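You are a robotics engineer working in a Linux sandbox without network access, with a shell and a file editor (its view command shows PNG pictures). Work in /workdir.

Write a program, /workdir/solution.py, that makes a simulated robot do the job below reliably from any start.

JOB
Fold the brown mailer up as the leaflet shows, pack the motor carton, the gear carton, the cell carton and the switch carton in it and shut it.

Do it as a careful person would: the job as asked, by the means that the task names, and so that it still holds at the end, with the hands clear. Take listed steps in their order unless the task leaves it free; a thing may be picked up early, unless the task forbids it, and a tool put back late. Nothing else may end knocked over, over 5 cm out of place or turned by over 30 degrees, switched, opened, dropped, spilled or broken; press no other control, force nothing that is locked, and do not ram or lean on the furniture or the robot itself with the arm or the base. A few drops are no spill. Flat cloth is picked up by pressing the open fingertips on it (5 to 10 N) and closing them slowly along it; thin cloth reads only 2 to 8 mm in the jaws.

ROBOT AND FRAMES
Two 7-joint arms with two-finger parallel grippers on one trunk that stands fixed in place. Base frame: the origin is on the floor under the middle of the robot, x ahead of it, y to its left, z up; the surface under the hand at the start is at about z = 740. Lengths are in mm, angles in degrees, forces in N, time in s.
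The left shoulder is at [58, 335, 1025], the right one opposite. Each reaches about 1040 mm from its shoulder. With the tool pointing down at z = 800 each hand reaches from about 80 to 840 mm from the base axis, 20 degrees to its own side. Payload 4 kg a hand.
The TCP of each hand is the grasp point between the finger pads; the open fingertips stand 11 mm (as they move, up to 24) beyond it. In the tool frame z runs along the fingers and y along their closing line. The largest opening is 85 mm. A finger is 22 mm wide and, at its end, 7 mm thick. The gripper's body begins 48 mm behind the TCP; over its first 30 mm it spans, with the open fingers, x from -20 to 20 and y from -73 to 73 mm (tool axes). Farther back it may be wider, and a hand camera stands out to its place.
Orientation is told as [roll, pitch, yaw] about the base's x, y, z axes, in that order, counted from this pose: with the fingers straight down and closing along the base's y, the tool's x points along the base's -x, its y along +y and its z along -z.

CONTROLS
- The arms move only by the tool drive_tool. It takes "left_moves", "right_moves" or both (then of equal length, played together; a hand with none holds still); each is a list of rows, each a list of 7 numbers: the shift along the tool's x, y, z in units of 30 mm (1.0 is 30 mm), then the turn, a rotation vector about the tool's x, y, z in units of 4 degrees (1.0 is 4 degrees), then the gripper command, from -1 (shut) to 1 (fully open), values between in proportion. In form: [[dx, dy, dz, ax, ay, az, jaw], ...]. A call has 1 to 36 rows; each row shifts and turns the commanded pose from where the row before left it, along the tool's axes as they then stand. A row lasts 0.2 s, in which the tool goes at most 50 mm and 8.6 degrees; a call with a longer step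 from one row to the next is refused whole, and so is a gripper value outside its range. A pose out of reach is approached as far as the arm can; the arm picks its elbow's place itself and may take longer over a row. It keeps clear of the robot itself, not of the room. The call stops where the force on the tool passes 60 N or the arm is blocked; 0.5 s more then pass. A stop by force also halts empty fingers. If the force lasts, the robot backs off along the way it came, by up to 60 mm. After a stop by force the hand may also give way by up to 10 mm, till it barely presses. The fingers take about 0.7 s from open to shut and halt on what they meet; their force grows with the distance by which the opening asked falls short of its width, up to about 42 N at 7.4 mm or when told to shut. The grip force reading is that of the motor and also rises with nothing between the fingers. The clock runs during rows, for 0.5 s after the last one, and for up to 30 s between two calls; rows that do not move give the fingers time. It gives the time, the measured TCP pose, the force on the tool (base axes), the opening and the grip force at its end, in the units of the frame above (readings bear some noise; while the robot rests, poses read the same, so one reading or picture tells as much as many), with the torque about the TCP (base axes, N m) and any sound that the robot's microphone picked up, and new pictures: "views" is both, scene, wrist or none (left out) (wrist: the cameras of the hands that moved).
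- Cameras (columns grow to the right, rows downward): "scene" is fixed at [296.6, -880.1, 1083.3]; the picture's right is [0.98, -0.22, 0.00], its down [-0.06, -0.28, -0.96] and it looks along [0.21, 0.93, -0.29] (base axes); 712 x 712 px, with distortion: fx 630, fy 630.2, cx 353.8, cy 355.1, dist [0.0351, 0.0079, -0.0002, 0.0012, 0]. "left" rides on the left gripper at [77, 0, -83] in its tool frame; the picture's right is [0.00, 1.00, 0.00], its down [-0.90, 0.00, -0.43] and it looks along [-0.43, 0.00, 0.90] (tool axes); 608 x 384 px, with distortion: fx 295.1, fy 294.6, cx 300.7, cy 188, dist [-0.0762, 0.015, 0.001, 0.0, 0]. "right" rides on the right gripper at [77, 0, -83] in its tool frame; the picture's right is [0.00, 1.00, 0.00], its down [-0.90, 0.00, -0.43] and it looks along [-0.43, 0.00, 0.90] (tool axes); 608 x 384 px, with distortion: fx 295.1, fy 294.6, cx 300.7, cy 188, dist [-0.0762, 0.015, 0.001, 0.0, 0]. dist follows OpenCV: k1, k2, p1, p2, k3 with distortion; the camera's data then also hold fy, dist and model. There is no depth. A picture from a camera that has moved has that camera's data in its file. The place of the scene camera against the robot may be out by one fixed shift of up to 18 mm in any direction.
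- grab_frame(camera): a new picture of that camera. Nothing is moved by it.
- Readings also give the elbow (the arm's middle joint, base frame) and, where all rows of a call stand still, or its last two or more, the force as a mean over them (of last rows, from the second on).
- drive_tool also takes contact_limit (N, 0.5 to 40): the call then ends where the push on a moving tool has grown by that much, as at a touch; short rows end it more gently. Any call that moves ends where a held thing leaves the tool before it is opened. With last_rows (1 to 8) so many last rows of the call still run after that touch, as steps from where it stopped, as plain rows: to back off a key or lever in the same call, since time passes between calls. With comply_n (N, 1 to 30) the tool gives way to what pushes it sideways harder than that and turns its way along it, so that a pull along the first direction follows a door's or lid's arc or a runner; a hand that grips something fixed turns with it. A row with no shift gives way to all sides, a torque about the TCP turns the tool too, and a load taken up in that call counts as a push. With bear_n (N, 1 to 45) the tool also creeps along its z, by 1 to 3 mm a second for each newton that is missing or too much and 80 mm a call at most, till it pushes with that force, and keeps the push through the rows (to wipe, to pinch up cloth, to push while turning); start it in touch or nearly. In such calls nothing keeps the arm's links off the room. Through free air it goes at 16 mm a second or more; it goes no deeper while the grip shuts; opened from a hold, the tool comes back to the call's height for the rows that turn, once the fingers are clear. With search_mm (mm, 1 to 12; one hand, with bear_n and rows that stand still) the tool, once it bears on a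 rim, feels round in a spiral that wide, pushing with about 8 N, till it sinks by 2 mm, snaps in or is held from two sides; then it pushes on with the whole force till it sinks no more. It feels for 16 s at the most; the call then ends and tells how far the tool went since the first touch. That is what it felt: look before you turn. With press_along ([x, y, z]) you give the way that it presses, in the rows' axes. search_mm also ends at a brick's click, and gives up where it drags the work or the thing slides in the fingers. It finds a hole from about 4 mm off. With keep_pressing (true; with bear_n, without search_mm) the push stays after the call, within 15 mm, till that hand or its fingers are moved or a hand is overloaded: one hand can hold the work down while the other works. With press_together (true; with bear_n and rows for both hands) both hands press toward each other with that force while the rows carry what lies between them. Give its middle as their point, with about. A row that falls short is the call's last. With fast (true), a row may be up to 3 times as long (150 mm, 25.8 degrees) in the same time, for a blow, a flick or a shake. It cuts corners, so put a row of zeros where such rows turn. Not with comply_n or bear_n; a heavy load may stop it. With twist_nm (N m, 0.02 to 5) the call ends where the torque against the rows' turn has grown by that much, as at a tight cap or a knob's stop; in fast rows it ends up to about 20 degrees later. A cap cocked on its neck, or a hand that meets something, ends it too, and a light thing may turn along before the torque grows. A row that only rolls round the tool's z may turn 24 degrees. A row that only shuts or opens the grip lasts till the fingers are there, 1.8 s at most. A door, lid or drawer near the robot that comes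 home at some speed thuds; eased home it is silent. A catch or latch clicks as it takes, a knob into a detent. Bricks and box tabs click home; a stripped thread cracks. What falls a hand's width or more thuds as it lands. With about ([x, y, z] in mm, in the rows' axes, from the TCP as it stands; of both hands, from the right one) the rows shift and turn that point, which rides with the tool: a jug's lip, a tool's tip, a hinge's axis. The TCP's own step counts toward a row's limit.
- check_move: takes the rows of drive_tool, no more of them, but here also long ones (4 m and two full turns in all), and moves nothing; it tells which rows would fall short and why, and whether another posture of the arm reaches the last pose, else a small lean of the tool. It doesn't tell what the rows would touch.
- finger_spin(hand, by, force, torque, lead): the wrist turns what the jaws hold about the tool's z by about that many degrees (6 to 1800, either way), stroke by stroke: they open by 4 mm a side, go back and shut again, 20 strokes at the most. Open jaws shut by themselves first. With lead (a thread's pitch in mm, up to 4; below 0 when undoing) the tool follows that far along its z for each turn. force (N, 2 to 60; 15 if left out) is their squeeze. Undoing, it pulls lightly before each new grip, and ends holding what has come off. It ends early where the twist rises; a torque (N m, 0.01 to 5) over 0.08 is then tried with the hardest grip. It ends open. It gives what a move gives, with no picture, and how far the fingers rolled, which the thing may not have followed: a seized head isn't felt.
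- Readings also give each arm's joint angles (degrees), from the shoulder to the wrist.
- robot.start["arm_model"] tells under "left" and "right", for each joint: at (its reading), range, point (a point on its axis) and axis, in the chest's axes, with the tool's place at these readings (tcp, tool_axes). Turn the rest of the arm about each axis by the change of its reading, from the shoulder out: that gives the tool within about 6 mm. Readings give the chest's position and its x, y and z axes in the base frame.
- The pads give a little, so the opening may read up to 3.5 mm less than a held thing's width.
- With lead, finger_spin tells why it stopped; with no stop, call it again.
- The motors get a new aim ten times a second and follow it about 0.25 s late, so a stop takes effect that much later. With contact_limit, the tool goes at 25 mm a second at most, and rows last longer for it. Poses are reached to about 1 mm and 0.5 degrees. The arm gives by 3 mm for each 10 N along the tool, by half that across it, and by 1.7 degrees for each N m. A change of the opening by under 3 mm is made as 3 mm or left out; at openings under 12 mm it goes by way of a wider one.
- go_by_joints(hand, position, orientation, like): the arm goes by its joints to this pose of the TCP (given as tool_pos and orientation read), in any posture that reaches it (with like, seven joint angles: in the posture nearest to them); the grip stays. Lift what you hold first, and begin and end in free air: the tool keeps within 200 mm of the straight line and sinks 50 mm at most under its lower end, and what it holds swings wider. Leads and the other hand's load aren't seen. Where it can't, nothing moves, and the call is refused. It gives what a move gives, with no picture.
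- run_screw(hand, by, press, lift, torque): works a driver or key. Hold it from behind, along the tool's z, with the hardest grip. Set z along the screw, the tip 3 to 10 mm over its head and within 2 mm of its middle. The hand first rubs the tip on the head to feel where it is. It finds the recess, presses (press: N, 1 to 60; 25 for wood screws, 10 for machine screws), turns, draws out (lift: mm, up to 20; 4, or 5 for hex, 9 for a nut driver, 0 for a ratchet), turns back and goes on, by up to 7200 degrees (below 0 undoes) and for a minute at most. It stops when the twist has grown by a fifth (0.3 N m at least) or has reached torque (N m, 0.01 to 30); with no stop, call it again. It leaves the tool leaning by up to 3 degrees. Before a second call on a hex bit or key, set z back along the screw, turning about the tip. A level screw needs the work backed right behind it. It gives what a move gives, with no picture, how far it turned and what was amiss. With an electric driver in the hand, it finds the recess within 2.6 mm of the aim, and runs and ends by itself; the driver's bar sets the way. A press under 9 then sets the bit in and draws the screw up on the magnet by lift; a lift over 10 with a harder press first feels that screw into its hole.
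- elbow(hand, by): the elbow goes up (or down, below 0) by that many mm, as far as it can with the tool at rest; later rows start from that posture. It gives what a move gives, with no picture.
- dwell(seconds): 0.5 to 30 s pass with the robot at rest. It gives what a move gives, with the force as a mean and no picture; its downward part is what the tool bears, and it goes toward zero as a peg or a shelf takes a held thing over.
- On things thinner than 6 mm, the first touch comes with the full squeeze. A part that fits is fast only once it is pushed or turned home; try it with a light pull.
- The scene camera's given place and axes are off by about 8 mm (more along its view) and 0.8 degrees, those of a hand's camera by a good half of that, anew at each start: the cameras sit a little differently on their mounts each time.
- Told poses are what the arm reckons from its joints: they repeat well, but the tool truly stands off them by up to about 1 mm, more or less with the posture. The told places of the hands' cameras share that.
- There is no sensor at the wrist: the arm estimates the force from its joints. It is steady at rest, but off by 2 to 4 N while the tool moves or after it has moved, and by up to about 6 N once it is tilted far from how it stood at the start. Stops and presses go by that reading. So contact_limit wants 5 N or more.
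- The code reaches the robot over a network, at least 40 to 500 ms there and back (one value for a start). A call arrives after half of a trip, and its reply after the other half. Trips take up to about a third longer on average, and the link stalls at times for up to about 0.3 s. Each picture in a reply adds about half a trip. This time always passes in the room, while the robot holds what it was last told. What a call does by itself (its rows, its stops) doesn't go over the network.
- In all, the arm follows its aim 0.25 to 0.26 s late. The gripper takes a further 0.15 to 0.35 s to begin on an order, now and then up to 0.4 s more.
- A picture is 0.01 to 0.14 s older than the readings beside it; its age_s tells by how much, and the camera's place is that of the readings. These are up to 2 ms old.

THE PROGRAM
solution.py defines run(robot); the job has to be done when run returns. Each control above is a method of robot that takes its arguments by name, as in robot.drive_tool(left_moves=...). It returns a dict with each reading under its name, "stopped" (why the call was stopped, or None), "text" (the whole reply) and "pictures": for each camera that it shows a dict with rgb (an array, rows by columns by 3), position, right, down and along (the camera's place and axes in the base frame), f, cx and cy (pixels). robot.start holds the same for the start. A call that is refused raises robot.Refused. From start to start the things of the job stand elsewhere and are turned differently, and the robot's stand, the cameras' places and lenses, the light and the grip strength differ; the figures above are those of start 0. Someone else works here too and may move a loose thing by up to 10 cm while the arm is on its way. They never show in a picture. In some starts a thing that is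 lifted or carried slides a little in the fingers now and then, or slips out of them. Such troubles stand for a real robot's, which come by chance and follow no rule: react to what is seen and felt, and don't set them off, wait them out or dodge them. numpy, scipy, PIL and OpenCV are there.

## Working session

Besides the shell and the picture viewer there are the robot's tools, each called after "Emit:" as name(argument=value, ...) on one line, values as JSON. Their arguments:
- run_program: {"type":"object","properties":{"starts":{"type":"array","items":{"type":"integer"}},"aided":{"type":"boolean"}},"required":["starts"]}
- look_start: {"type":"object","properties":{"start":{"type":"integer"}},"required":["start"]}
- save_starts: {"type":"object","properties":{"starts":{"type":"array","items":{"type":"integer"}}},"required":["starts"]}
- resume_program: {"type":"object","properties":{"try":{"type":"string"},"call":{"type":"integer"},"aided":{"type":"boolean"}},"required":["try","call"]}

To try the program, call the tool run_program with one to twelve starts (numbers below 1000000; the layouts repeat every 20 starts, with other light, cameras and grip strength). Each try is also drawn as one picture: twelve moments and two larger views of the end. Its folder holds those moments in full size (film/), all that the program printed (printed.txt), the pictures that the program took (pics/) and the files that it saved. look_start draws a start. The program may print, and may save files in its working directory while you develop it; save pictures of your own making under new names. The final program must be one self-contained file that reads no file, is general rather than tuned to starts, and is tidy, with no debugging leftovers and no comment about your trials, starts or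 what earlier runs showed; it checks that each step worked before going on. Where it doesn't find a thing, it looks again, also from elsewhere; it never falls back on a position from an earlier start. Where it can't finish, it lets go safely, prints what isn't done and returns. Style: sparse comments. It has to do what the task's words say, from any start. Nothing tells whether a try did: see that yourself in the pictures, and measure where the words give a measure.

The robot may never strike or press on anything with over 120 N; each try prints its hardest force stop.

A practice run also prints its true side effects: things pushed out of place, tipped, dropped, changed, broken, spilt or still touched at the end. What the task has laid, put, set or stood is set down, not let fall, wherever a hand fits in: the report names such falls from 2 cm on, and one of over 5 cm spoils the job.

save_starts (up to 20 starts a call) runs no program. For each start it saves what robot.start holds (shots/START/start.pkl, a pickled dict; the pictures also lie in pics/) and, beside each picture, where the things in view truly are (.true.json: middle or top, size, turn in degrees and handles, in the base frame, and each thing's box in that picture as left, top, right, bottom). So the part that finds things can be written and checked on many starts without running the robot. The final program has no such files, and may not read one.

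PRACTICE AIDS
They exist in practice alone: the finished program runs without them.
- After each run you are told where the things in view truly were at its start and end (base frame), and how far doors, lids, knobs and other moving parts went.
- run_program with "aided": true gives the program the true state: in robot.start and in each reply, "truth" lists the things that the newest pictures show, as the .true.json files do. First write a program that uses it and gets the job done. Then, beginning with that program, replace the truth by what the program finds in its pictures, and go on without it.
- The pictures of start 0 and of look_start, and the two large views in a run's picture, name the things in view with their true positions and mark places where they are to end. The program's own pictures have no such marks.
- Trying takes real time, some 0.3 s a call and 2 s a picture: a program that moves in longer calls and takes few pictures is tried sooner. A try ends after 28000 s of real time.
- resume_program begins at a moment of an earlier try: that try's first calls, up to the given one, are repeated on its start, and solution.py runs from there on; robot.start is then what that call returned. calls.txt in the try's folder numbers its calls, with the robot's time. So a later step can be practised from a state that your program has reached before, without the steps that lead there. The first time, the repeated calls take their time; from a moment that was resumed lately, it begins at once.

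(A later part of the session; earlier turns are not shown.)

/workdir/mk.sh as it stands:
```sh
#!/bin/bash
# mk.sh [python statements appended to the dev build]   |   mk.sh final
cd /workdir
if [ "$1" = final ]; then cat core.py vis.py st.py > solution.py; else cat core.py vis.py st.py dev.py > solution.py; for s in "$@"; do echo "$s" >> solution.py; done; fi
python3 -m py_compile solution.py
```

Emit:
resume_program(try="067_start124", call=145, aided=true)

```text
start 124: the program ran to its end; ended at 1126 s after 289 calls; force stops 0; side effects: kit gear was dropped, not set down; gear carton was let fall 6 cm into its place; picture: runs/077_start124/film.png
truly, at the start (base frame, mm): brown mailer middle [422.0, 76.0, 741.0], turned -144.0 degrees; motor carton middle [466.0, 429.0, 755.0], turned 90.0 degrees; brown mailer inside top [424.0, 73.0, 743.0], turned -144.0 degrees; gear carton middle [349.0, -292.0, 754.0], turned 30.0 degrees; cell carton middle [393.0, -368.0, 753.0], turned 26.0 degrees; switch carton middle [379.0, 423.0, 753.0], turned 95.0 degrees; brown mailer tuck flap middle [568.0, -127.0, 741.0], turned to -0.0 degrees (shut 90.0, open 0.0); brown mailer lid middle [521.0, -62.0, 741.0], turned to -0.0 degrees (shut 90.0, open 0.0); brown mailer right lid wing middle [442.0, -120.0, 741.0], turned to 0.0 degrees (shut 90.0, open 0.0); brown mailer left lid wing middle [601.0, -5.0, 741.0], turned to 0.0 degrees (shut 90.0, open 0.0); brown mailer back wall middle [472.0, 6.0, 741.0], turned to -0.0 degrees (shut 90.0, open 0.0); brown mailer left front ear middle [462.0, 208.0, 741.0], turned to -0.0 degrees (shut 90.0, open 0.0); brown mailer right back ear middle [382.0, -57.0, 741.0], turned to 0.0 degrees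 (shut 90.0, open 0.0); brown mailer left wall top middle [543.0, 164.0, 741.0], turned to 0.0 degrees (shut 90.0, open 0.0); brown mailer left inner wall middle [569.0, 182.0, 741.0], turned to 0.0 degrees (shut 90.0, open 0.0); brown mailer left outer wall middle [517.0, 145.0, 741.0], turned to -0.0 degrees (shut 90.0, open 0.0)
truly, at the end (base frame, mm): white kit tray middle [422.0, 426.0, 745.0], turned 94.0 degrees; white kit tray middle [371.0, -330.0, 745.0], turned 30.0 degrees; brown mailer right wall top middle [475.0, -20.0, 800.0], turned to 84.2 degrees (shut 90.0, open 0.0); brown mailer left wall top middle [474.0, 150.0, 800.0], turned to 89.1 degrees (shut 90.0, open 0.0); brown mailer right outer wall middle [475.0, -24.0, 771.0], turned to 89.5 degrees (shut 90.0, open 0.0); brown mailer left outer wall middle [474.0, 153.0, 771.0], turned to 89.5 degrees (shut 90.0, open 0.0); brown mailer left lid wing middle [474.0, 142.0, 777.0], turned to 88.9 degrees (shut 90.0, open 0.0); brown mailer right inner wall middle [475.0, -17.0, 772.0], turned to 95.0 degrees (shut 90.0, open 0.0); brown mailer left inner wall middle [474.0, 146.0, 771.0], turned to 90.2 degrees (shut 90.0, open 0.0); red lead middle [553.0, 550.0, 743.0]; red plug middle [663.0, 524.0, 746.0], turned -90.0 degrees; teal club t-shirt middle [620.0, -481.0, 772.0], its own corners (two of the hem, then the upper outer ends) [[615.0, -402.0, 741.0], [623.0, -474.0, 741.0], [521.0, -530.0, 741.0], [696.0, -426.0, 741.0]], the middle of its top edge [597.0, -565.0, 745.0], 20% lying open; brown mailer lid middle [475.0, 65.0, 798.0], turned to 90.4 degrees (shut 90.0, open 0.0); red plug middle [662.0, 576.0, 746.0], turned -90.0 degrees; brown mailer tuck flap middle [421.0, 65.0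, 771.0], turned to 89.2 degrees (shut 90.0, open 0.0); brown mailer front wall middle [418.0, 65.0, 770.0], turned to 89.4 degrees (shut 90.0, open 0.0)
truly, parts that move: brown mailer tuck flap turns from 90 (shut) to 0 (open) degrees: -0 at the start, -0.7 to 107.3 on the way, 89.2 at the end; brown mailer lid turns from 90 (shut) to 0 (open) degrees: -0 at the start, -1.2 to 90.4 on the way, 90.4 at the end; brown mailer right lid wing turns from 90 (shut) to 0 (open) degrees: 0 at the start, -1.4 to 118.7 on the way, 88.9 at the end; brown mailer left lid wing turns from 90 (shut) to 0 (open) degrees: 0 at the start, -0.3 to 119.6 on the way, 88.9 at the end; brown mailer back wall turns from 90 (shut) to 0 (open) degrees: -0 at the start, -0 to 91.3 on the way, 91 at the end; brown mailer left front ear turns from 90 (shut) to 0 (open) degrees: -0 at the start, -0 to 90 on the way, 89.5 at the end; brown mailer right back ear turns from 90 (shut) to 0 (open) degrees: 0 at the start, 0 to 89.5 on the way, 89.5 at the end; brown mailer left wall top turns from 90 (shut) to 0 (open) degrees: 0 at the start, 0 to 89.2 on the way, 89.1 at the end
FAULT motor -22 21 45
packing the motor carton: the motor carton is not in the left hand
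  p v506 box [486.  65.] -90 | true [-19.  25.  14.] 90 0 | seen (array([-19.,  24.,  15.]), 92, (58, 36, 22), np.float64(0.5))
  p v508 box [486.  65.] -90 | true [-19.  25.  14.] 90 0 | seen (array([-19.,  23.,  14.]), 91, (58, 36, 22), np.float64(0.7))
  p v509 box [486.  65.] -90 | true [-12.  24.  14.] 90 0 | seen (array([-12.,  22.,  14.]), 89, (58, 36, 22), np.float64(0.5))
FAULT gear 45 3 67
packing the gear carton: the gear carton is not in the right hand
  p v518 box [486.  64.] -90 | true [46.  5. 13.] 90 0 | seen (array([47.,  5., 14.]), 92, (48, 36, 20), np.float64(0.8))
  p v520 box [486.  64.] -90 | true [46.  5. 13.] 90 0 | seen (array([46.,  5., 13.]), 91, (48, 36, 20), np.float64(0.7))
  p v521 box [486.  65.] -90 | true [13. 21. 13.] 95 0 | seen (array([11., 21., 13.]), 96, (48, 36, 20), np.float64(0.8))
FAULT cell 25 -20 60
packing the cell carton: the cell carton is not in the right hand
  p v530 box [486.  64.] -90 | true [ 26. -19.  12.] 2 0 | seen (array([ 28., -20.,  13.]), 0, (56, 32, 18), np.float64(0.7))
  p v532 box [486.  64.] -90 | true [ 26. -19.  12.] 2 0 | seen (array([ 27., -19.,  12.]), 2, (56, 32, 18), np.float64(0.6))
  p v533 box [486.  64.] -90 | true [  2. -24.  12.] 1 0 | seen (array([  1., -25.,  12.]), 1, (56, 32, 18), np.float64(0.3))
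FAULT switch 0 22 45
packing the switch carton: the switch carton is not in the left hand
  p v542 box [486.  64.] -90 | true [ 2. 21. 12.] 89 0 | seen (array([ 3., 20., 13.]), 89, (52, 34, 18), np.float64(0.5))
  p v544 box [486.  64.] -90 | true [ 2. 21. 12.] 89 0 | seen (array([ 2., 20., 12.]), 89, (52, 34, 18), np.float64(0.5))
The mailer is folded, packed and shut.
end t 1125.9 calls 434 clicks 0
```

```bash
cd /workdir && ./mk.sh final && awk 'length>120' solution.py | wc -l && wc -l solution.py && python3 -m pyflakes solution.py 2>&1 | head; cp solution.py old/solution_078.py; diff old/solution_072.py solution.py | head -220
```

```text
0
1231 solution.py
python3.13: No module named pyflakes
361a362
>         self.underway = False  # a carton has been taken and not yet set down in it
552,553c553,555
< def best_of(views, name):
<     return min(filter(None, [find_carton(view, name) for view in views]), key=lambda C: C.misfit, default=None)
---
> def best_of(views, name, feet=(4,)):
>     fits = [find_carton(view, name, TABLE + foot) for view in views for foot in feet]
>     return min(filter(None, fits), key=lambda C: C.misfit, default=None)
912,913c914,915
<     def carry(self, way):
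<         self.b.go(self.h, way, v=35)
---
>     def carry(self, way, **options):
>         self.b.go(self.h, way, v=35, **options)
918c920
<         self.b.go(self.h, F(self(x, y, z)), contact_limit=10)
---
>         self.carry(F(self(x, y, z)), contact_limit=10)
946c948,952
<     return any(inside(m, find_carton(view, name)) for view in b.views)
---
>     return not m.underway and any(inside(m, find_carton(view, name)) for view in b.views)
> 
> 
> def beside(m, h):
>     return Frame(*m.F.place((280 * h, -10, 0))[:2], m.F.yaw - 20 * h)
959,972c965,967
< def pack(b, m, name, seen):
<     """Picks a carton up, sets it down in its slot and pushes it aside to leave room for the fingers next time."""
<     def behind(gap, z):
<         return tip((u - np.sign(push) * (grip.w / 2 + 13 + gap), v + 2, z), grip.R)
< 
<     C = seen.pop(name, None) or best_of(b.views[-2:], name) or seek(b, [name])[name]
<     if inside(m, C):
<         return
<     h, (u, v, push) = 1 if C.o[1] < m.F.o[1] else -1, SLOTS[name]
<     make_room(b, m, h, C)
<     grip = Grip(b, h, name, name != 'cell')
<     C, N = grip.hover(C, m.F), grip.neighbour()
<     if N:
<         return set_apart(b, m, grip, C, N)
---
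> def fetch(b, m, grip, u, v):
>     """Takes the carton under the hand and lowers it into the box, or else puts it back. Gives its foot's height."""
>     h, m.underway = grip.h, True
974,975c969
<     side = Frame(*m.F.place((280 * h, -10, 0))[:2], m.F.yaw - 20 * h)
<     way = [E(grip(0, 0, 45))[0] for E in grip.K.toward(side, 5, (0, 0, 0))]
---
>     way = [E(grip(0, 0, 45))[0] for E in grip.K.toward(beside(m, h), 5, (0, 0, 0))]
980,983c974,976
<         F = m.F
<         grip.carry(F(grip(200 * h, -10, 82)))
<         grip.carry(F(grip(u, -10, 82), grip(u, v, 72)))
<         height = grip.set_down(F, u, v, 2)
---
>         grip.carry(m.F(grip(200 * h, -10, 82)))
>         grip.carry(m.F(grip(60 * h, -10, 82), grip(u, v, 45)))
>         height = grip.set_down(m.F, u, v, 2)
985c978
<             b.go(h, F(grip(u, v, 90), grip(u, -10, 90), grip(200 * h, -10, 90)))
---
>             b.go(h, m.F(grip(u, v, 90), grip(u, -10, 90), grip(200 * h, -10, 90)))
986a980
>         return height
991a986,1047
> 
> 
> def draw(b, F, h, C, u, v):
>     """The other hand holds the box down by its far wall, while hand h draws a carton in it to u, v by its top."""
>     def on_top(x, y, z):
>         return tip((x, y, z), rx(np.clip(10 + y / 2, 0, 20)) @ ry(-x / 4) @ side_tool(h, 0))
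> 
>     P, (x, y, _) = tip((-80 * h, 0, 67), side_tool(-h, 35)), F.local(C.o)
>     b.swing(-h, F, shifted(P, -60 * h, -20, 110), 6)
>     press(b, F, -h, P, force=15)
>     p, q = np.clip((x, y), (-50, -30), (50, 30))
>     b.go(h, F(on_top(p, q, 95), on_top(p, q, 65)))
>     b.go(h, F(on_top(p, q, 12)), contact_limit=6)
>     z = F.local(b.pose[h][0])[2] - on_top(p, q, 0)[0][2]
>     b.go(h, WAIT * 2 + F(on_top(p + u - x, q + v - y, z)) + WAIT, v=5, bear_n=6)
>     b.go(h, b.by(h, 0, 0, 60))
>     b.go(-h, F(shifted(P, 0, 0, 20), shifted(P, -90 * h, -30, 110)))
>     park(b, -h)
> 
> 
> def retrieve(b, m, grip, u, v):
>     """Picks up a carton that has fallen into the box and lowers it into its slot. Gives its foot's height."""
>     h, F, free = grip.h, m.F, (u / 2, min(v, 19))
>     above, aside = tip((0, 10, 150), side_tool(h, 0)), tip((0, 0, 160), grip.R)
>     for draws_left in (2, 1, 0):
>         b.swing(h, beside(m, h), aside, 6)
>         b.go(h, F(above))
>         C = best_of([b.view(h)], grip.name, (3, 13, 23))
>         if not inside(m, C):
>             raise Failed('it is not seen in the box')
>         if not draws_left or np.linalg.norm(F.local(C.o)[:2] - free) < 7:
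>             break
>         draw(b, F, h, C, *free)
>         b.go(h, F(above) + beside(m, h)(aside))
>     turn = np.clip((C.yaw + 90 * grip.across - F.yaw + 90) % 180 - 90, -20, 20)
>     K, grip.w = Frame(*C.o[:2], F.yaw + turn), C.size[grip.across]
>     b.go(h, K(grip(0, 0, 100, 14), grip(0, 0, 50, 14)))
>     b.go(h, K(grip(0, 0, 3, 14)), contact_limit=8)
>     grip.carry(b.by(h, 0, 0, 1) + b.by(h, 0, 0, 1, w=0) + WAIT * 4)
>     grip.carry(b.by(h, 0, 0, 25) + F(grip(u, v, 35)))
>     return grip.set_down(F, u, v, 2)
> 
> 
> def pack(b, m, name, seen):
>     """Sets a carton down in its slot and pushes it aside to leave room for the fingers next time."""
>     def behind(gap, z):
>         return tip((u - np.sign(push) * (grip.w / 2 + 13 + gap), v + 2, z), grip.R)
> 
>     C = seen.pop(name, None) or best_of(b.views[-2:], name) or seek(b, [name])[name]
>     h, (u, v, push) = 1 if C.o[1] < m.F.o[1] else -1, SLOTS[name]
>     grip = Grip(b, h, name, name != 'cell')
>     if not inside(m, C):
>         make_room(b, m, h, C)
>         C, N = grip.hover(C, m.F), grip.neighbour()
>         if N:
>             return set_apart(b, m, grip, C, N)
>         height = fetch(b, m, grip, u, v)
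>     elif m.underway:
>         height = retrieve(b, m, grip, u, v)
>     else:
>         return
>     F, m.underway = m.F, False
993c1049
<     if push and height < 10:
---
>     if push and height < 16:
998c1054
<     b.go(h, side(grip(0, 0, 150)))
---
>     b.go(h, beside(m, h)(grip(0, 0, 150)))
```

Emit:
run_program(starts=[150,151,152,153,154,155,156,157,158,159])

```text
start 150: the program ran to its end; ended at 934 s after 303 calls; force stops 0; side effects: none; picture: runs/078_start150/film.png
truly, at the start (base frame, mm): brown mailer middle [491.0, -98.0, 741.0], turned -72.0 degrees; motor carton middle [666.0, 206.0, 755.0], turned 0.0 degrees; brown mailer inside top [495.0, -96.0, 743.0], turned -72.0 degrees; gear carton middle [480.0, -385.0, 754.0], turned 12.0 degrees; cell carton middle [499.0, -471.0, 753.0], turned 8.0 degrees; switch carton middle [659.0, 294.0, 753.0], turned 5.0 degrees; brown mailer right inner wall middle [549.0, -270.0, 741.0], turned to 0.0 degrees (shut 90.0, open 0.0); white kit tray middle [489.0, -428.0, 745.0], turned 12.0 degrees; brown mailer right wall top middle [539.0, -240.0, 741.0], turned to 0.0 degrees (shut 90.0, open 0.0); brown mailer right outer wall middle [529.0, -209.0, 741.0], turned to -0.0 degrees (shut 90.0, open 0.0); brown mailer right front ear middle [446.0, -228.0, 741.0], turned to -0.0 degrees (shut 90.0, open 0.0); brown mailer left back ear middle [537.0, 33.0, 741.0], turned to 0.0 degrees (shut 90.0, open 0.0); brown mailer left lid wing middle [622.0, 50.0, 741.0], turned to 0.0 degrees (shut 90.0, open 0.0); brown mailer right back ear middle [606.0, -175.0, 741.0], turned to 0.0 degrees (shut 90.0, open 0.0); brown mailer left wall top middle [444.0, 45.0, 741.0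], turned to 0.0 degrees (shut 90.0, open 0.0); brown mailer left outer wall middle [454.0, 14.0, 741.0], turned to -0.0 degrees (shut 90.0, open 0.0)
truly, at the end (base frame, mm): brown mailer middle [474.0, -48.0, 741.0], turned -91.0 degrees; white kit tray middle [489.0, -428.0, 745.0], turned 12.0 degrees; brown mailer right wall top middle [472.0, -133.0, 800.0], turned to 88.0 degrees (shut 90.0, open 0.0); brown mailer left wall top middle [475.0, 37.0, 800.0], turned to 89.4 degrees (shut 90.0, open 0.0); brown mailer right outer wall middle [472.0, -136.0, 771.0], turned to 89.5 degrees (shut 90.0, open 0.0); brown mailer left outer wall middle [475.0, 41.0, 771.0], turned to 89.5 degrees (shut 90.0, open 0.0); brown mailer right lid wing middle [473.0, -125.0, 777.0], turned to 88.9 degrees (shut 90.0, open 0.0); brown mailer left lid wing middle [475.0, 30.0, 777.0], turned to 88.9 degrees (shut 90.0, open 0.0); brown mailer right inner wall middle [473.0, -129.0, 771.0], turned to 91.3 degrees (shut 90.0, open 0.0); brown mailer left inner wall middle [475.0, 34.0, 771.0], turned to 89.9 degrees (shut 90.0, open 0.0); white kit tray middle [662.0, 250.0, 745.0], turned 5.0 degrees; brown mailer lid middle [474.0, -48.0, 799.0], turned to 90.0 degrees (shut 90.0, open 0.0); brown mailer tuck flap middle [420.0, -47.0, 772.0], turned to 89.6 degrees (shut 90.0, open 0.0); brown mailer front wall middle [417.0, -47.0, 770.0], turned to 89.3 degrees (shut 90.0, open 0.0); brown mailer back wall middle [530.0, -49.0, 771.0], turned to 91.1 degrees (shut 90.0, open 0.0); red lead middle [703.0, 450.0, 743.0]
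truly, parts that move: brown mailer right inner wall turns from 90 (shut) to 0 (open) degrees: 0 at the start, 0 to 100.8 on the way, 91.3 at the end; brown mailer right wall top turns from 90 (shut) to 0 (open) degrees: 0 at the start, 0 to 99 on the way, 88 at the end; brown mailer right outer wall turns from 90 (shut) to 0 (open) degrees: -0 at the start, -2.7 to 93.3 on the way, 89.5 at the end; brown mailer right front ear turns from 90 (shut) to 0 (open) degrees: -0 at the start, -0 to 145.4 on the way, 89.5 at the end; brown mailer left back ear turns from 90 (shut) to 0 (open) degrees: 0 at the start, 0 to 126.9 on the way, 89.5 at the end; brown mailer left lid wing turns from 90 (shut) to 0 (open) degrees: 0 at the start, -0.3 to 120.3 on the way, 88.9 at the end; brown mailer right back ear turns from 90 (shut) to 0 (open) degrees: 0 at the start, -1.7 to 130.6 on the way, 89.5 at the end; brown mailer left wall top turns from 90 (shut) to 0 (open) degrees: 0 at the start, 0 to 98.9 on the way, 89.4 at the end
The mailer is folded, packed and shut.

start 151: the program ran to its end; ended at 883 s after 303 calls; force stops 0; side effects: none; picture: runs/078_start151/film.png
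truly, at the start (base frame, mm): brown mailer middle [434.0, 18.0, 741.0], turned -114.0 degrees; motor carton middle [469.0, 342.0, 755.0], turned 104.0 degrees; brown mailer inside top [438.0, 16.0, 743.0], turned -114.0 degrees; gear carton middle [514.0, -375.0, 754.0], turned -84.0 degrees; cell carton middle [427.0, -384.0, 753.0], turned -89.0 degrees; switch carton middle [385.0, 315.0, 753.0], turned 108.0 degrees; brown mailer right lid wing middle [550.0, -141.0, 741.0], turned to 0.0 degrees (shut 90.0, open 0.0); brown mailer right back ear middle [467.0, -117.0, 741.0], turned to 0.0 degrees (shut 90.0, open 0.0); brown mailer left front ear middle [402.0, 152.0, 741.0], turned to -0.0 degrees (shut 90.0, open 0.0); brown mailer left wall top middle [495.0, 155.0, 741.0], turned to 0.0 degrees (shut 90.0, open 0.0); brown mailer left outer wall middle [482.0, 125.0, 741.0], turned to -0.0 degrees (shut 90.0, open 0.0); brown mailer right inner wall middle [361.0, -149.0, 741.0], turned to 0.0 degrees (shut 90.0, open 0.0); brown mailer right wall top middle [374.0, -120.0, 741.0], turned to 0.0 degrees (shut 90.0, open 0.0); brown mailer left inner wall middle [508.0, 184.0, 741.0], turned to 0.0 degrees (shut 90.0, open 0.0); brown mailer right outer wall middle [387.0, -90.0, 741.0], turned to -0.0 degrees (shut 90.0, open 0.0); brown mailer lid middle [589.0, -51.0, 741.0], turned to -0.0 degrees (shut 90.0, open 0.0)
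truly, at the end (base frame, mm): white kit tray middle [470.0, -380.0, 745.0], turned -84.0 degrees; white kit tray middle [427.0, 329.0, 745.0], turned 108.0 degrees; brown mailer right wall top middle [477.0, -117.0, 800.0], turned to 87.8 degrees (shut 90.0, open 0.0); brown mailer left wall top middle [468.0, 53.0, 800.0], turned to 88.8 degrees (shut 90.0, open 0.0); brown mailer right outer wall middle [477.0, -121.0, 771.0], turned to 89.5 degrees (shut 90.0, open 0.0); brown mailer right lid wing middle [477.0, -110.0, 777.0], turned to 88.9 degrees (shut 90.0, open 0.0); brown mailer left outer wall middle [468.0, 56.0, 771.0], turned to 89.5 degrees (shut 90.0, open 0.0); brown mailer right inner wall middle [477.0, -114.0, 771.0], turned to 91.5 degrees (shut 90.0, open 0.0); brown mailer left lid wing middle [468.0, 45.0, 777.0], turned to 88.9 degrees (shut 90.0, open 0.0); brown mailer left inner wall middle [468.0, 49.0, 771.0], turned to 90.5 degrees (shut 90.0, open 0.0); red lead middle [604.0, 450.0, 743.0]; brown mailer lid middle [473.0, -32.0, 798.0], turned to 90.5 degrees (shut 90.0, open 0.0); brown mailer tuck flap middle [419.0, -35.0, 771.0], turned to 89.1 degrees (shut 90.0, open 0.0); brown mailer front wall middle [416.0, -35.0, 770.0], turned to 89.3 degrees (shut 90.0, open 0.0); teal club t-shirt middle [669.0, -581.0, 772.0], its own corners (two of the hem, then the upper outer ends) [[665.0, -502.0, 741.0], [673.0, -574.0, 741.0], [571.0, -630.0, 741.0], [746.0, -526.0, 741.0]], the middle of its top edge [647.0, -665.0, 745.0], 20% lying open; brown mailer back wall middle [528.0, -29.0, 771.0], turned to 91.0 degrees (shut 90.0, open 0.0)
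truly, parts that move: brown mailer right lid wing turns from 90 (shut) to 0 (open) degrees: 0 at the start, -2.2 to 120.2 on the way, 88.9 at the end; brown mailer right back ear turns from 90 (shut) to 0 (open) degrees: 0 at the start, -1.3 to 128.3 on the way, 89.5 at the end; brown mailer left front ear turns from 90 (shut) to 0 (open) degrees: -0 at the start, -0 to 146.5 on the way, 89.5 at the end; brown mailer left wall top turns from 90 (shut) to 0 (open) degrees: 0 at the start, 0 to 99.2 on the way, 88.8 at the end; brown mailer left outer wall turns from 90 (shut) to 0 (open) degrees: -0 at the start, -0 to 93.6 on the way, 89.5 at the end; brown mailer right inner wall turns from 90 (shut) to 0 (open) degrees: 0 at the start, 0 to 100.7 on the way, 91.5 at the end; brown mailer right wall top turns from 90 (shut) to 0 (open) degrees: 0 at the start, 0 to 99 on the way, 87.8 at the end; brown mailer left inner wall turns from 90 (shut) to 0 (open) degrees: 0 at the start, 0 to 99.4 on the way, 90.5 at the end
The mailer is folded, packed and shut.

start 152: the program ran to its end; ended at 828 s after 303 calls; force stops 0; side effects: none; picture: runs/078_start152/film.png
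truly, at the start (base frame, mm): brown mailer middle [503.0, 5.0, 741.0], turned -49.0 degrees; motor carton middle [468.0, 359.0, 755.0], turned -36.0 degrees; brown mailer inside top [506.0, 8.0, 743.0], turned -49.0 degrees; gear carton middle [547.0, -259.0, 754.0], turned -55.0 degrees; cell carton middle [474.0, -309.0, 753.0], turned -60.0 degrees; switch carton middle [514.0, 433.0, 753.0], turned -32.0 degrees; white kit tray middle [491.0, 396.0, 745.0], turned -32.0 degrees; brown mailer left lid wing middle [566.0, 191.0, 741.0], turned to 0.0 degrees (shut 90.0, open 0.0); brown mailer left back ear middle [493.0, 143.0, 741.0], turned to 0.0 degrees (shut 90.0, open 0.0); brown mailer front wall middle [439.0, -51.0, 741.0], turned to 0.0 degrees (shut 90.0, open 0.0); brown mailer right front ear middle [512.0, -133.0, 741.0], turned to -0.0 degrees (shut 90.0, open 0.0); brown mailer tuck flap middle [690.0, 170.0, 741.0], turned to -0.0 degrees (shut 90.0, open 0.0); brown mailer lid middle [630.0, 117.0, 741.0], turned to -0.0 degrees (shut 90.0, open 0.0); brown mailer right outer wall middle [581.0, -83.0, 741.0], turned to -0.0 degrees (shut 90.0, open 0.0); brown mailer left inner wall middle [383.0, 141.0, 741.0], turned to 0.0 degrees (shut 90.0, open 0.0); brown mailer left wall top middle [404.0, 117.0, 741.0], turned to 0.0 degrees (shut 90.0, open 0.0)
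truly, at the end (base frame, mm): white kit tray middle [491.0, 396.0, 745.0], turned -32.0 degrees; white kit tray middle [511.0, -284.0, 745.0], turned -56.0 degrees; brown mailer right wall top middle [474.0, -36.0, 800.0], turned to 88.3 degrees (shut 90.0, open 0.0); brown mailer left wall top middle [471.0, 135.0, 800.0], turned to 82.9 degrees (shut 90.0, open 0.0); brown mailer right outer wall middle [474.0, -39.0, 771.0], turned to 89.5 degrees (shut 90.0, open 0.0); brown mailer left outer wall middle [471.0, 138.0, 771.0], turned to 89.6 degrees (shut 90.0, open 0.0); brown mailer right lid wing middle [474.0, -28.0, 777.0], turned to 88.9 degrees (shut 90.0, open 0.0); brown mailer left lid wing middle [472.0, 127.0, 777.0], turned to 88.9 degrees (shut 90.0, open 0.0); brown mailer right inner wall middle [474.0, -32.0, 771.0], turned to 91.0 degrees (shut 90.0, open 0.0); brown mailer left inner wall middle [471.0, 131.0, 772.0], turned to 96.4 degrees (shut 90.0, open 0.0); brown mailer lid middle [473.0, 50.0, 798.0], turned to 90.5 degrees (shut 90.0, open 0.0); teal club t-shirt middle [720.0, -431.0, 772.0], its own corners (two of the hem, then the upper outer ends) [[715.0, -352.0, 741.0], [723.0, -424.0, 741.0], [621.0, -480.0, 741.0], [796.0, -376.0, 741.0]], the middle of its top edge [697.0, -514.0, 745.0], 20% lying open; brown mailer tuck flap middle [419.0, 49.0, 771.0], turned to 89.1 degrees (shut 90.0, open 0.0); brown mailer front wall middle [416.0, 49.0, 770.0], turned to 89.5 degrees (shut 90.0, open 0.0); brown mailer back wall middle [529.0, 51.0, 771.0], turned to 90.9 degrees (shut 90.0, open 0.0); red lead middle [653.0, 600.0, 743.0]
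truly, parts that move: brown mailer left lid wing turns from 90 (shut) to 0 (open) degrees: 0 at the start, 0 to 119.5 on the way, 88.9 at the end; brown mailer left back ear turns from 90 (shut) to 0 (open) degrees: 0 at the start, 0 to 132.8 on the way, 89.5 at the end; brown mailer front wall turns from 90 (shut) to 0 (open) degrees: 0 at the start, -22.2 to 107.1 on the way, 89.5 at the end; brown mailer right front ear turns from 90 (shut) to 0 (open) degrees: -0 at the start, -0 to 142.7 on the way, 89.5 at the end; brown mailer tuck flap turns from 90 (shut) to 0 (open) degrees: -0 at the start, -0 to 107.2 on the way, 89.1 at the end; brown mailer lid turns from 90 (shut) to 0 (open) degrees: -0 at the start, -8.3 to 90.5 on the way, 90.5 at the end; brown mailer right outer wall turns from 90 (shut) to 0 (open) degrees: -0 at the start, -2.5 to 92.9 on the way, 89.5 at the end; brown mailer left inner wall turns from 90 (shut) to 0 (open) degrees: 0 at the start, 0 to 100.5 on the way, 96.4 at the end
The mailer is folded, packed and shut.

start 153: the program ran to its end; ended at 902 s after 315 calls; force stops 0; side effects: none; picture: runs/078_start153/film.png
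truly, at the start (base frame, mm): brown mailer middle [342.0, 44.0, 741.0], turned -61.0 degrees; motor carton middle [379.0, 433.0, 755.0], turned 178.0 degrees; brown mailer inside top [346.0, 46.0, 743.0], turned -61.0 degrees; gear carton middle [406.0, -422.0, 754.0], turned -162.0 degrees; cell carton middle [379.0, -338.0, 753.0], turned -166.0 degrees; switch carton middle [382.0, 345.0, 753.0], turned -178.0 degrees; brown mailer tuck flap middle [560.0, 166.0, 741.0], turned to -0.0 degrees (shut 90.0, open 0.0); brown mailer right inner wall middle [431.0, -115.0, 741.0], turned to 0.0 degrees (shut 90.0, open 0.0); brown mailer left lid wing middle [443.0, 213.0, 741.0], turned to 0.0 degrees (shut 90.0, open 0.0); brown mailer right wall top middle [416.0, -87.0, 741.0], turned to 0.0 degrees (shut 90.0, open 0.0); brown mailer right outer wall middle [400.0, -59.0, 741.0], turned to -0.0 degrees (shut 90.0, open 0.0); brown mailer right back ear middle [470.0, -11.0, 741.0], turned to 0.0 degrees (shut 90.0, open 0.0); red plug middle [663.0, 474.0, 746.0], turned -90.0 degrees; red lead middle [553.0, 500.0, 743.0]; brown mailer lid middle [490.0, 126.0, 741.0], turned to -0.0 degrees (shut 90.0, open 0.0); white kit tray middle [381.0, 389.0, 745.0], turned -178.0 degrees
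truly, at the end (base frame, mm): white kit tray middle [392.0, -380.0, 745.0], turned -162.0 degrees; white kit tray middle [381.0, 389.0, 745.0], turned -178.0 degrees; brown mailer left wall top middle [473.0, 93.0, 800.0], turned to 87.4 degrees (shut 90.0, open 0.0); brown mailer right wall top middle [474.0, -78.0, 800.0], turned to 86.9 degrees (shut 90.0, open 0.0); brown mailer left outer wall middle [473.0, 96.0, 771.0], turned to 89.5 degrees (shut 90.0, open 0.0); brown mailer right outer wall middle [474.0, -81.0, 771.0], turned to 89.5 degrees (shut 90.0, open 0.0); brown mailer left lid wing middle [473.0, 85.0, 777.0], turned to 88.9 degrees (shut 90.0, open 0.0); brown mailer right lid wing middle [474.0, -70.0, 777.0], turned to 88.9 degrees (shut 90.0, open 0.0); brown mailer right inner wall middle [474.0, -74.0, 771.0], turned to 92.4 degrees (shut 90.0, open 0.0); red lead middle [553.0, 500.0, 743.0]; teal club t-shirt middle [620.0, -531.0, 772.0], its own corners (two of the hem, then the upper outer ends) [[615.0, -452.0, 741.0], [623.0, -524.0, 741.0], [521.0, -580.0, 741.0], [696.0, -476.0, 741.0]], the middle of its top edge [597.0, -615.0, 745.0], 20% lying open; brown mailer lid middle [474.0, 8.0, 798.0], turned to 90.1 degrees (shut 90.0, open 0.0); red plug middle [663.0, 474.0, 746.0], turned -90.0 degrees; brown mailer tuck flap middle [420.0, 7.0, 772.0], turned to 89.5 degrees (shut 90.0, open 0.0); brown mailer front wall middle [417.0, 7.0, 770.0], turned to 89.4 degrees (shut 90.0, open 0.0); brown mailer back wall middle [530.0, 8.0, 771.0], turned to 91.0 degrees (shut 90.0, open 0.0)
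truly, parts that move: brown mailer tuck flap turns from 90 (shut) to 0 (open) degrees: -0 at the start, -0.8 to 111.4 on the way, 89.5 at the end; brown mailer right inner wall turns from 90 (shut) to 0 (open) degrees: 0 at the start, 0 to 100.8 on the way, 92.4 at the end; brown mailer left lid wing turns from 90 (shut) to 0 (open) degrees: 0 at the start, -0.6 to 119.1 on the way, 88.9 at the end; brown mailer right wall top turns from 90 (shut) to 0 (open) degrees: 0 at the start, 0 to 99 on the way, 86.9 at the end; brown mailer right outer wall turns from 90 (shut) to 0 (open) degrees: -0 at the start, -2.5 to 93.4 on the way, 89.5 at the end; brown mailer right back ear turns from 90 (shut) to 0 (open) degrees: 0 at the start, -1.9 to 132.7 on the way, 89.5 at the end; brown mailer lid turns from 90 (shut) to 0 (open) degrees: -0 at the start, -9 to 90.1 on the way, 90.1 at the end; brown mailer left back ear turns from 90 (shut) to 0 (open) degrees: 0 at the start, 0 to 129.2 on the way, 89.5 at the end
locking the left side: it found no way there; nothing moved
The mailer is folded, packed and shut.

start 154: the program ran to its end; ended at 914 s after 303 calls; force stops 0; side effects: none; picture: runs/078_start154/film.png
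truly, at the start (base frame, mm): brown mailer middle [558.0, -33.0, 741.0], turned -95.0 degrees; motor carton middle [634.0, 253.0, 755.0], turned -105.0 degrees; brown mailer inside top [562.0, -33.0, 743.0], turned -95.0 degrees; gear carton middle [632.0, -413.0, 754.0], turned -84.0 degrees; cell carton middle [544.0, -423.0, 753.0], turned -88.0 degrees; switch carton middle [720.0, 237.0, 753.0], turned -101.0 degrees; brown mailer left front ear middle [483.0, 84.0, 741.0], turned to -0.0 degrees (shut 90.0, open 0.0); brown mailer right inner wall middle [543.0, -214.0, 741.0], turned to 0.0 degrees (shut 90.0, open 0.0); brown mailer right wall top middle [545.0, -182.0, 741.0], turned to 0.0 degrees (shut 90.0, open 0.0); brown mailer left outer wall middle [568.0, 84.0, 741.0], turned to -0.0 degrees (shut 90.0, open 0.0); brown mailer left wall top middle [571.0, 116.0, 741.0], turned to 0.0 degrees (shut 90.0, open 0.0); brown mailer front wall middle [473.0, -26.0, 741.0], turned to 0.0 degrees (shut 90.0, open 0.0); brown mailer left inner wall middle [573.0, 148.0, 741.0], turned to 0.0 degrees (shut 90.0, open 0.0); brown mailer right front ear middle [465.0, -135.0, 741.0], turned to -0.0 degrees (shut 90.0, open 0.0); brown mailer right outer wall middle [548.0, -150.0, 741.0], turned to -0.0 degrees (shut 90.0, open 0.0); white kit tray middle [588.0, -418.0, 745.0], turned -84.0 degrees
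truly, at the end (base frame, mm): brown mailer right wall top middle [476.0, -130.0, 800.0], turned to 87.6 degrees (shut 90.0, open 0.0); brown mailer left wall top middle [475.0, 41.0, 800.0], turned to 86.6 degrees (shut 90.0, open 0.0); white kit tray middle [588.0, -418.0, 745.0], turned -84.0 degrees; brown mailer right outer wall middle [476.0, -133.0, 771.0], turned to 89.5 degrees (shut 90.0, open 0.0); brown mailer left outer wall middle [475.0, 44.0, 771.0], turned to 89.5 degrees (shut 90.0, open 0.0); brown mailer right lid wing middle [475.0, -122.0, 777.0], turned to 88.9 degrees (shut 90.0, open 0.0); brown mailer left lid wing middle [475.0, 33.0, 777.0], turned to 88.9 degrees (shut 90.0, open 0.0); brown mailer right inner wall middle [476.0, -126.0, 771.0], turned to 91.7 degrees (shut 90.0, open 0.0); brown mailer left inner wall middle [475.0, 37.0, 771.0], turned to 92.7 degrees (shut 90.0, open 0.0); white kit tray middle [677.0, 245.0, 745.0], turned -101.0 degrees; brown mailer lid middle [476.0, -45.0, 799.0], turned to 89.8 degrees (shut 90.0, open 0.0); brown mailer tuck flap middle [422.0, -45.0, 772.0], turned to 89.8 degrees (shut 90.0, open 0.0); brown mailer front wall middle [419.0, -45.0, 770.0], turned to 89.3 degrees (shut 90.0, open 0.0); brown mailer back wall middle [531.0, -45.0, 771.0], turned to 91.1 degrees (shut 90.0, open 0.0); red lead middle [753.0, 400.0, 743.0]
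truly, parts that move: brown mailer left front ear turns from 90 (shut) to 0 (open) degrees: -0 at the start, -0 to 141.7 on the way, 89.5 at the end; brown mailer right inner wall turns from 90 (shut) to 0 (open) degrees: 0 at the start, 0 to 100.5 on the way, 91.7 at the end; brown mailer right wall top turns from 90 (shut) to 0 (open) degrees: 0 at the start, 0 to 99 on the way, 87.6 at the end; brown mailer left outer wall turns from 90 (shut) to 0 (open) degrees: -0 at the start, -0 to 92.7 on the way, 89.5 at the end; brown mailer left wall top turns from 90 (shut) to 0 (open) degrees: 0 at the start, 0 to 99.2 on the way, 86.6 at the end; brown mailer front wall turns from 90 (shut) to 0 (open) degrees: 0 at the start, -28 to 107.9 on the way, 89.3 at the end; brown mailer left inner wall turns from 90 (shut) to 0 (open) degrees: 0 at the start, 0 to 100.7 on the way, 92.7 at the end; brown mailer right front ear turns from 90 (shut) to 0 (open) degrees: -0 at the start, -0 to 145.6 on the way, 89.5 at the end
The mailer is folded, packed and shut.

start 155: the program ran to its end; ended at 838 s after 304 calls; force stops 0; side effects: none; picture: runs/078_start155/film.png
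truly, at the start (base frame, mm): brown mailer middle [491.0, 115.0, 741.0], turned -72.0 degrees; motor carton middle [561.0, 456.0, 755.0], turned 82.0 degrees; brown mailer inside top [494.0, 116.0, 743.0], turned -72.0 degrees; gear carton middle [514.0, -217.0, 754.0], turned 33.0 degrees; cell carton middle [561.0, -292.0, 753.0], turned 28.0 degrees; switch carton middle [473.0, 462.0, 753.0], turned 86.0 degrees; brown mailer right inner wall middle [548.0, -58.0, 741.0], turned to 0.0 degrees (shut 90.0, open 0.0); brown mailer right wall top middle [538.0, -28.0, 741.0], turned to 0.0 degrees (shut 90.0, open 0.0); white kit tray middle [538.0, -255.0, 745.0], turned 32.0 degrees; brown mailer right outer wall middle [528.0, 3.0, 741.0], turned to -0.0 degrees (shut 90.0, open 0.0); brown mailer right front ear middle [446.0, -16.0, 741.0], turned to -0.0 degrees (shut 90.0, open 0.0); brown mailer right back ear middle [605.0, 37.0, 741.0], turned to 0.0 degrees (shut 90.0, open 0.0); white kit tray middle [517.0, 459.0, 745.0], turned 86.0 degrees; brown mailer left inner wall middle [433.0, 287.0, 741.0], turned to 0.0 degrees (shut 90.0, open 0.0); brown mailer left back ear middle [536.0, 245.0, 741.0], turned to 0.0 degrees (shut 90.0, open 0.0); brown mailer left wall top middle [443.0, 257.0, 741.0], turned to 0.0 degrees (shut 90.0, open 0.0)
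truly, at the end (base frame, mm): white kit tray middle [538.0, -255.0, 745.0], turned 32.0 degrees; white kit tray middle [517.0, 459.0, 745.0], turned 86.0 degrees; brown mailer right wall top middle [478.0, -12.0, 800.0], turned to 84.6 degrees (shut 90.0, open 0.0); brown mailer left wall top middle [468.0, 158.0, 800.0], turned to 83.4 degrees (shut 90.0, open 0.0); brown mailer right outer wall middle [478.0, -16.0, 771.0], turned to 89.5 degrees (shut 90.0, open 0.0); brown mailer right lid wing middle [478.0, -5.0, 777.0], turned to 88.9 degrees (shut 90.0, open 0.0); brown mailer left outer wall middle [468.0, 161.0, 771.0], turned to 89.6 degrees (shut 90.0, open 0.0); brown mailer right inner wall middle [478.0, -9.0, 772.0], turned to 94.7 degrees (shut 90.0, open 0.0); brown mailer left lid wing middle [469.0, 150.0, 777.0], turned to 88.9 degrees (shut 90.0, open 0.0); brown mailer left inner wall middle [469.0, 154.0, 772.0], turned to 95.8 degrees (shut 90.0, open 0.0); brown mailer lid middle [474.0, 73.0, 798.0], turned to 90.5 degrees (shut 90.0, open 0.0); brown mailer tuck flap middle [419.0, 70.0, 771.0], turned to 89.1 degrees (shut 90.0, open 0.0); brown mailer front wall middle [416.0, 69.0, 770.0], turned to 89.3 degrees (shut 90.0, open 0.0); brown mailer back wall middle [529.0, 76.0, 771.0], turned to 91.1 degrees (shut 90.0, open 0.0)
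truly, parts that move: brown mailer right inner wall turns from 90 (shut) to 0 (open) degrees: 0 at the start, 0 to 99.4 on the way, 94.7 at the end; brown mailer right wall top turns from 90 (shut) to 0 (open) degrees: 0 at the start, 0 to 99 on the way, 84.6 at the end; brown mailer right outer wall turns from 90 (shut) to 0 (open) degrees: -0 at the start, -2.6 to 93.1 on the way, 89.5 at the end; brown mailer right front ear turns from 90 (shut) to 0 (open) degrees: -0 at the start, -0 to 141.8 on the way, 89.5 at the end; brown mailer right back ear turns from 90 (shut) to 0 (open) degrees: 0 at the start, -1.5 to 127.6 on the way, 89.5 at the end; brown mailer left inner wall turns from 90 (shut) to 0 (open) degrees: 0 at the start, 0 to 100.9 on the way, 95.8 at the end; brown mailer left back ear turns from 90 (shut) to 0 (open) degrees: 0 at the start, 0 to 134.6 on the way, 89.5 at the end; brown mailer left wall top turns from 90 (shut) to 0 (open) degrees: 0 at the start, 0 to 98.9 on the way, 83.4 at the end
The mailer is folded, packed and shut.

start 156: the program ran to its end; ended at 874 s after 303 calls; force stops 0; side effects: none; picture: runs/078_start156/film.png
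truly, at the start (base frame, mm): brown mailer middle [476.0, 5.0, 741.0], turned -77.0 degrees; motor carton middle [493.0, 456.0, 755.0], turned 173.0 degrees; brown mailer inside top [480.0, 6.0, 743.0], turned -77.0 degrees; gear carton middle [468.0, -333.0, 754.0], turned 129.0 degrees; cell carton middle [537.0, -278.0, 753.0], turned 125.0 degrees; switch carton middle [488.0, 368.0, 753.0], turned 177.0 degrees; brown mailer right front ear middle [419.0, -120.0, 741.0], turned to -0.0 degrees (shut 90.0, open 0.0); brown mailer right wall top middle [510.0, -141.0, 741.0], turned to 0.0 degrees (shut 90.0, open 0.0); brown mailer right outer wall middle [502.0, -109.0, 741.0], turned to -0.0 degrees (shut 90.0, open 0.0); brown mailer right inner wall middle [517.0, -172.0, 741.0], turned to 0.0 degrees (shut 90.0, open 0.0); brown mailer front wall middle [393.0, -14.0, 741.0], turned to 0.0 degrees (shut 90.0, open 0.0); brown mailer left inner wall middle [435.0, 182.0, 741.0], turned to 0.0 degrees (shut 90.0, open 0.0); brown mailer right back ear middle [583.0, -83.0, 741.0], turned to 0.0 degrees (shut 90.0, open 0.0); brown mailer left wall top middle [443.0, 151.0, 741.0], turned to 0.0 degrees (shut 90.0, open 0.0); white kit tray middle [503.0, -306.0, 745.0], turned 129.0 degrees; brown mailer left back ear middle [534.0, 131.0, 741.0], turned to 0.0 degrees (shut 90.0, open 0.0)
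truly, at the end (base frame, mm): white kit tray middle [503.0, -306.0, 745.0], turned 129.0 degrees; white kit tray middle [490.0, 412.0, 745.0], turned 177.0 degrees; brown mailer left wall top middle [468.0, 128.0, 800.0], turned to 87.4 degrees (shut 90.0, open 0.0); brown mailer right wall top middle [474.0, -42.0, 800.0], turned to 84.6 degrees (shut 90.0, open 0.0); brown mailer left outer wall middle [468.0, 131.0, 771.0], turned to 89.5 degrees (shut 90.0, open 0.0); brown mailer left lid wing middle [468.0, 120.0, 778.0], turned to 88.9 degrees (shut 90.0, open 0.0); brown mailer right outer wall middle [475.0, -46.0, 771.0], turned to 89.5 degrees (shut 90.0, open 0.0); brown mailer right lid wing middle [474.0, -35.0, 778.0], turned to 88.9 degrees (shut 90.0, open 0.0); brown mailer right inner wall middle [474.0, -39.0, 772.0], turned to 94.7 degrees (shut 90.0, open 0.0); brown mailer lid middle [472.0, 43.0, 799.0], turned to 89.4 degrees (shut 90.0, open 0.0); brown mailer tuck flap middle [418.0, 41.0, 773.0], turned to 90.2 degrees (shut 90.0, open 0.0); brown mailer back wall middle [527.0, 45.0, 771.0], turned to 91.1 degrees (shut 90.0, open 0.0); brown mailer front wall middle [415.0, 41.0, 770.0], turned to 89.3 degrees (shut 90.0, open 0.0); red lead middle [703.0, 550.0, 743.0]
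truly, parts that move: brown mailer right front ear turns from 90 (shut) to 0 (open) degrees: -0 at the start, -0 to 141.3 on the way, 89.5 at the end; brown mailer right wall top turns from 90 (shut) to 0 (open) degrees: 0 at the start, 0 to 99.3 on the way, 84.6 at the end; brown mailer right outer wall turns from 90 (shut) to 0 (open) degrees: -0 at the start, -2.8 to 93.4 on the way, 89.5 at the end; brown mailer right inner wall turns from 90 (shut) to 0 (open) degrees: 0 at the start, 0 to 100.8 on the way, 94.7 at the end; brown mailer front wall turns from 90 (shut) to 0 (open) degrees: 0 at the start, -21.9 to 107.5 on the way, 89.3 at the end; brown mailer left inner wall turns from 90 (shut) to 0 (open) degrees: 0 at the start, 0 to 100.7 on the way, 91.9 at the end; brown mailer right back ear turns from 90 (shut) to 0 (open) degrees: 0 at the start, -1.5 to 130.2 on the way, 89.5 at the end; brown mailer left wall top turns from 90 (shut) to 0 (open) degrees: 0 at the start, 0 to 98.6 on the way, 87.4 at the end
The mailer is folded, packed and shut.

start 157: the program ran to its end; ended at 921 s after 349 calls; force stops 0; side effects: none; picture: runs/078_start157/film.png
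truly, at the start (base frame, mm): brown mailer middle [387.0, 61.0, 741.0], turned -74.0 degrees; motor carton middle [511.0, 379.0, 755.0], turned 61.0 degrees; brown mailer inside top [390.0, 62.0, 743.0], turned -74.0 degrees; gear carton middle [357.0, -368.0, 754.0], turned 167.0 degrees; cell carton middle [376.0, -282.0, 753.0], turned 163.0 degrees; switch carton middle [432.0, 416.0, 753.0], turned 65.0 degrees; brown mailer right inner wall middle [437.0, -113.0, 741.0], turned to 0.0 degrees (shut 90.0, open 0.0); brown mailer left back ear middle [437.0, 190.0, 741.0], turned to 0.0 degrees (shut 90.0, open 0.0); brown mailer left lid wing middle [523.0, 203.0, 741.0], turned to 0.0 degrees (shut 90.0, open 0.0); brown mailer right wall top middle [428.0, -83.0, 741.0], turned to 0.0 degrees (shut 90.0, open 0.0); white kit tray middle [471.0, 397.0, 745.0], turned 65.0 degrees; brown mailer right outer wall middle [419.0, -52.0, 741.0], turned to -0.0 degrees (shut 90.0, open 0.0); brown mailer left inner wall middle [337.0, 236.0, 741.0], turned to 0.0 degrees (shut 90.0, open 0.0); brown mailer left wall top middle [345.0, 205.0, 741.0], turned to 0.0 degrees (shut 90.0, open 0.0); brown mailer right front ear middle [336.0, -68.0, 741.0], turned to -0.0 degrees (shut 90.0, open 0.0); brown mailer left outer wall middle [354.0, 174.0, 741.0], turned to -0.0 degrees (shut 90.0, open 0.0)
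truly, at the end (base frame, mm): white kit tray middle [471.0, 397.0, 745.0], turned 65.0 degrees; white kit tray middle [367.0, -325.0, 745.0], turned 167.0 degrees; brown mailer left wall top middle [471.0, 132.0, 800.0], turned to 87.4 degrees (shut 90.0, open 0.0); brown mailer right wall top middle [475.0, -39.0, 800.0], turned to 87.6 degrees (shut 90.0, open 0.0); brown mailer left outer wall middle [471.0, 135.0, 771.0], turned to 89.5 degrees (shut 90.0, open 0.0); brown mailer right outer wall middle [475.0, -42.0, 771.0], turned to 89.5 degrees (shut 90.0, open 0.0); brown mailer left lid wing middle [472.0, 124.0, 777.0], turned to 88.9 degrees (shut 90.0, open 0.0); brown mailer right lid wing middle [475.0, -31.0, 777.0], turned to 88.9 degrees (shut 90.0, open 0.0); brown mailer left inner wall middle [471.0, 128.0, 771.0], turned to 91.9 degrees (shut 90.0, open 0.0); brown mailer right inner wall middle [474.0, -35.0, 771.0], turned to 91.7 degrees (shut 90.0, open 0.0); brown mailer lid middle [474.0, 47.0, 798.0], turned to 90.6 degrees (shut 90.0, open 0.0); teal club t-shirt middle [670.0, -481.0, 772.0], its own corners (two of the hem, then the upper outer ends) [[665.0, -402.0, 741.0], [673.0, -474.0, 741.0], [571.0, -530.0, 741.0], [746.0, -426.0, 741.0]], the middle of its top edge [647.0, -565.0, 745.0], 20% lying open; brown mailer tuck flap middle [419.0, 45.0, 771.0], turned to 89.0 degrees (shut 90.0, open 0.0); brown mailer front wall middle [416.0, 45.0, 770.0], turned to 89.5 degrees (shut 90.0, open 0.0); brown mailer back wall middle [529.0, 48.0, 771.0], turned to 90.9 degrees (shut 90.0, open 0.0)
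truly, parts that move: brown mailer right inner wall turns from 90 (shut) to 0 (open) degrees: 0 at the start, 0 to 100.7 on the way, 91.7 at the end; brown mailer left back ear turns from 90 (shut) to 0 (open) degrees: 0 at the start, 0 to 131.9 on the way, 89.5 at the end; brown mailer left lid wing turns from 90 (shut) to 0 (open) degrees: 0 at the start, -0.2 to 119.5 on the way, 88.9 at the end; brown mailer right wall top turns from 90 (shut) to 0 (open) degrees: 0 at the start, 0 to 99.2 on the way, 87.6 at the end; brown mailer right outer wall turns from 90 (shut) to 0 (open) degrees: -0 at the start, -2.7 to 92.9 on the way, 89.5 at the end; brown mailer left inner wall turns from 90 (shut) to 0 (open) degrees: 0 at the start, 0 to 100.7 on the way, 91.9 at the end; brown mailer left wall top turns from 90 (shut) to 0 (open) degrees: 0 at the start, 0 to 99.1 on the way, 87.4 at the end; brown mailer right front ear turns from 90 (shut) to 0 (open) degrees: -0 at the start, -0 to 139.1 on the way, 89.5 at the end
packing the gear carton: it is no longer under the hand
The mailer is folded, packed and shut.

start 158: the program ran to its end; ended at 879 s after 303 calls; force stops 0; side effects: none; picture: runs/078_start158/film.png
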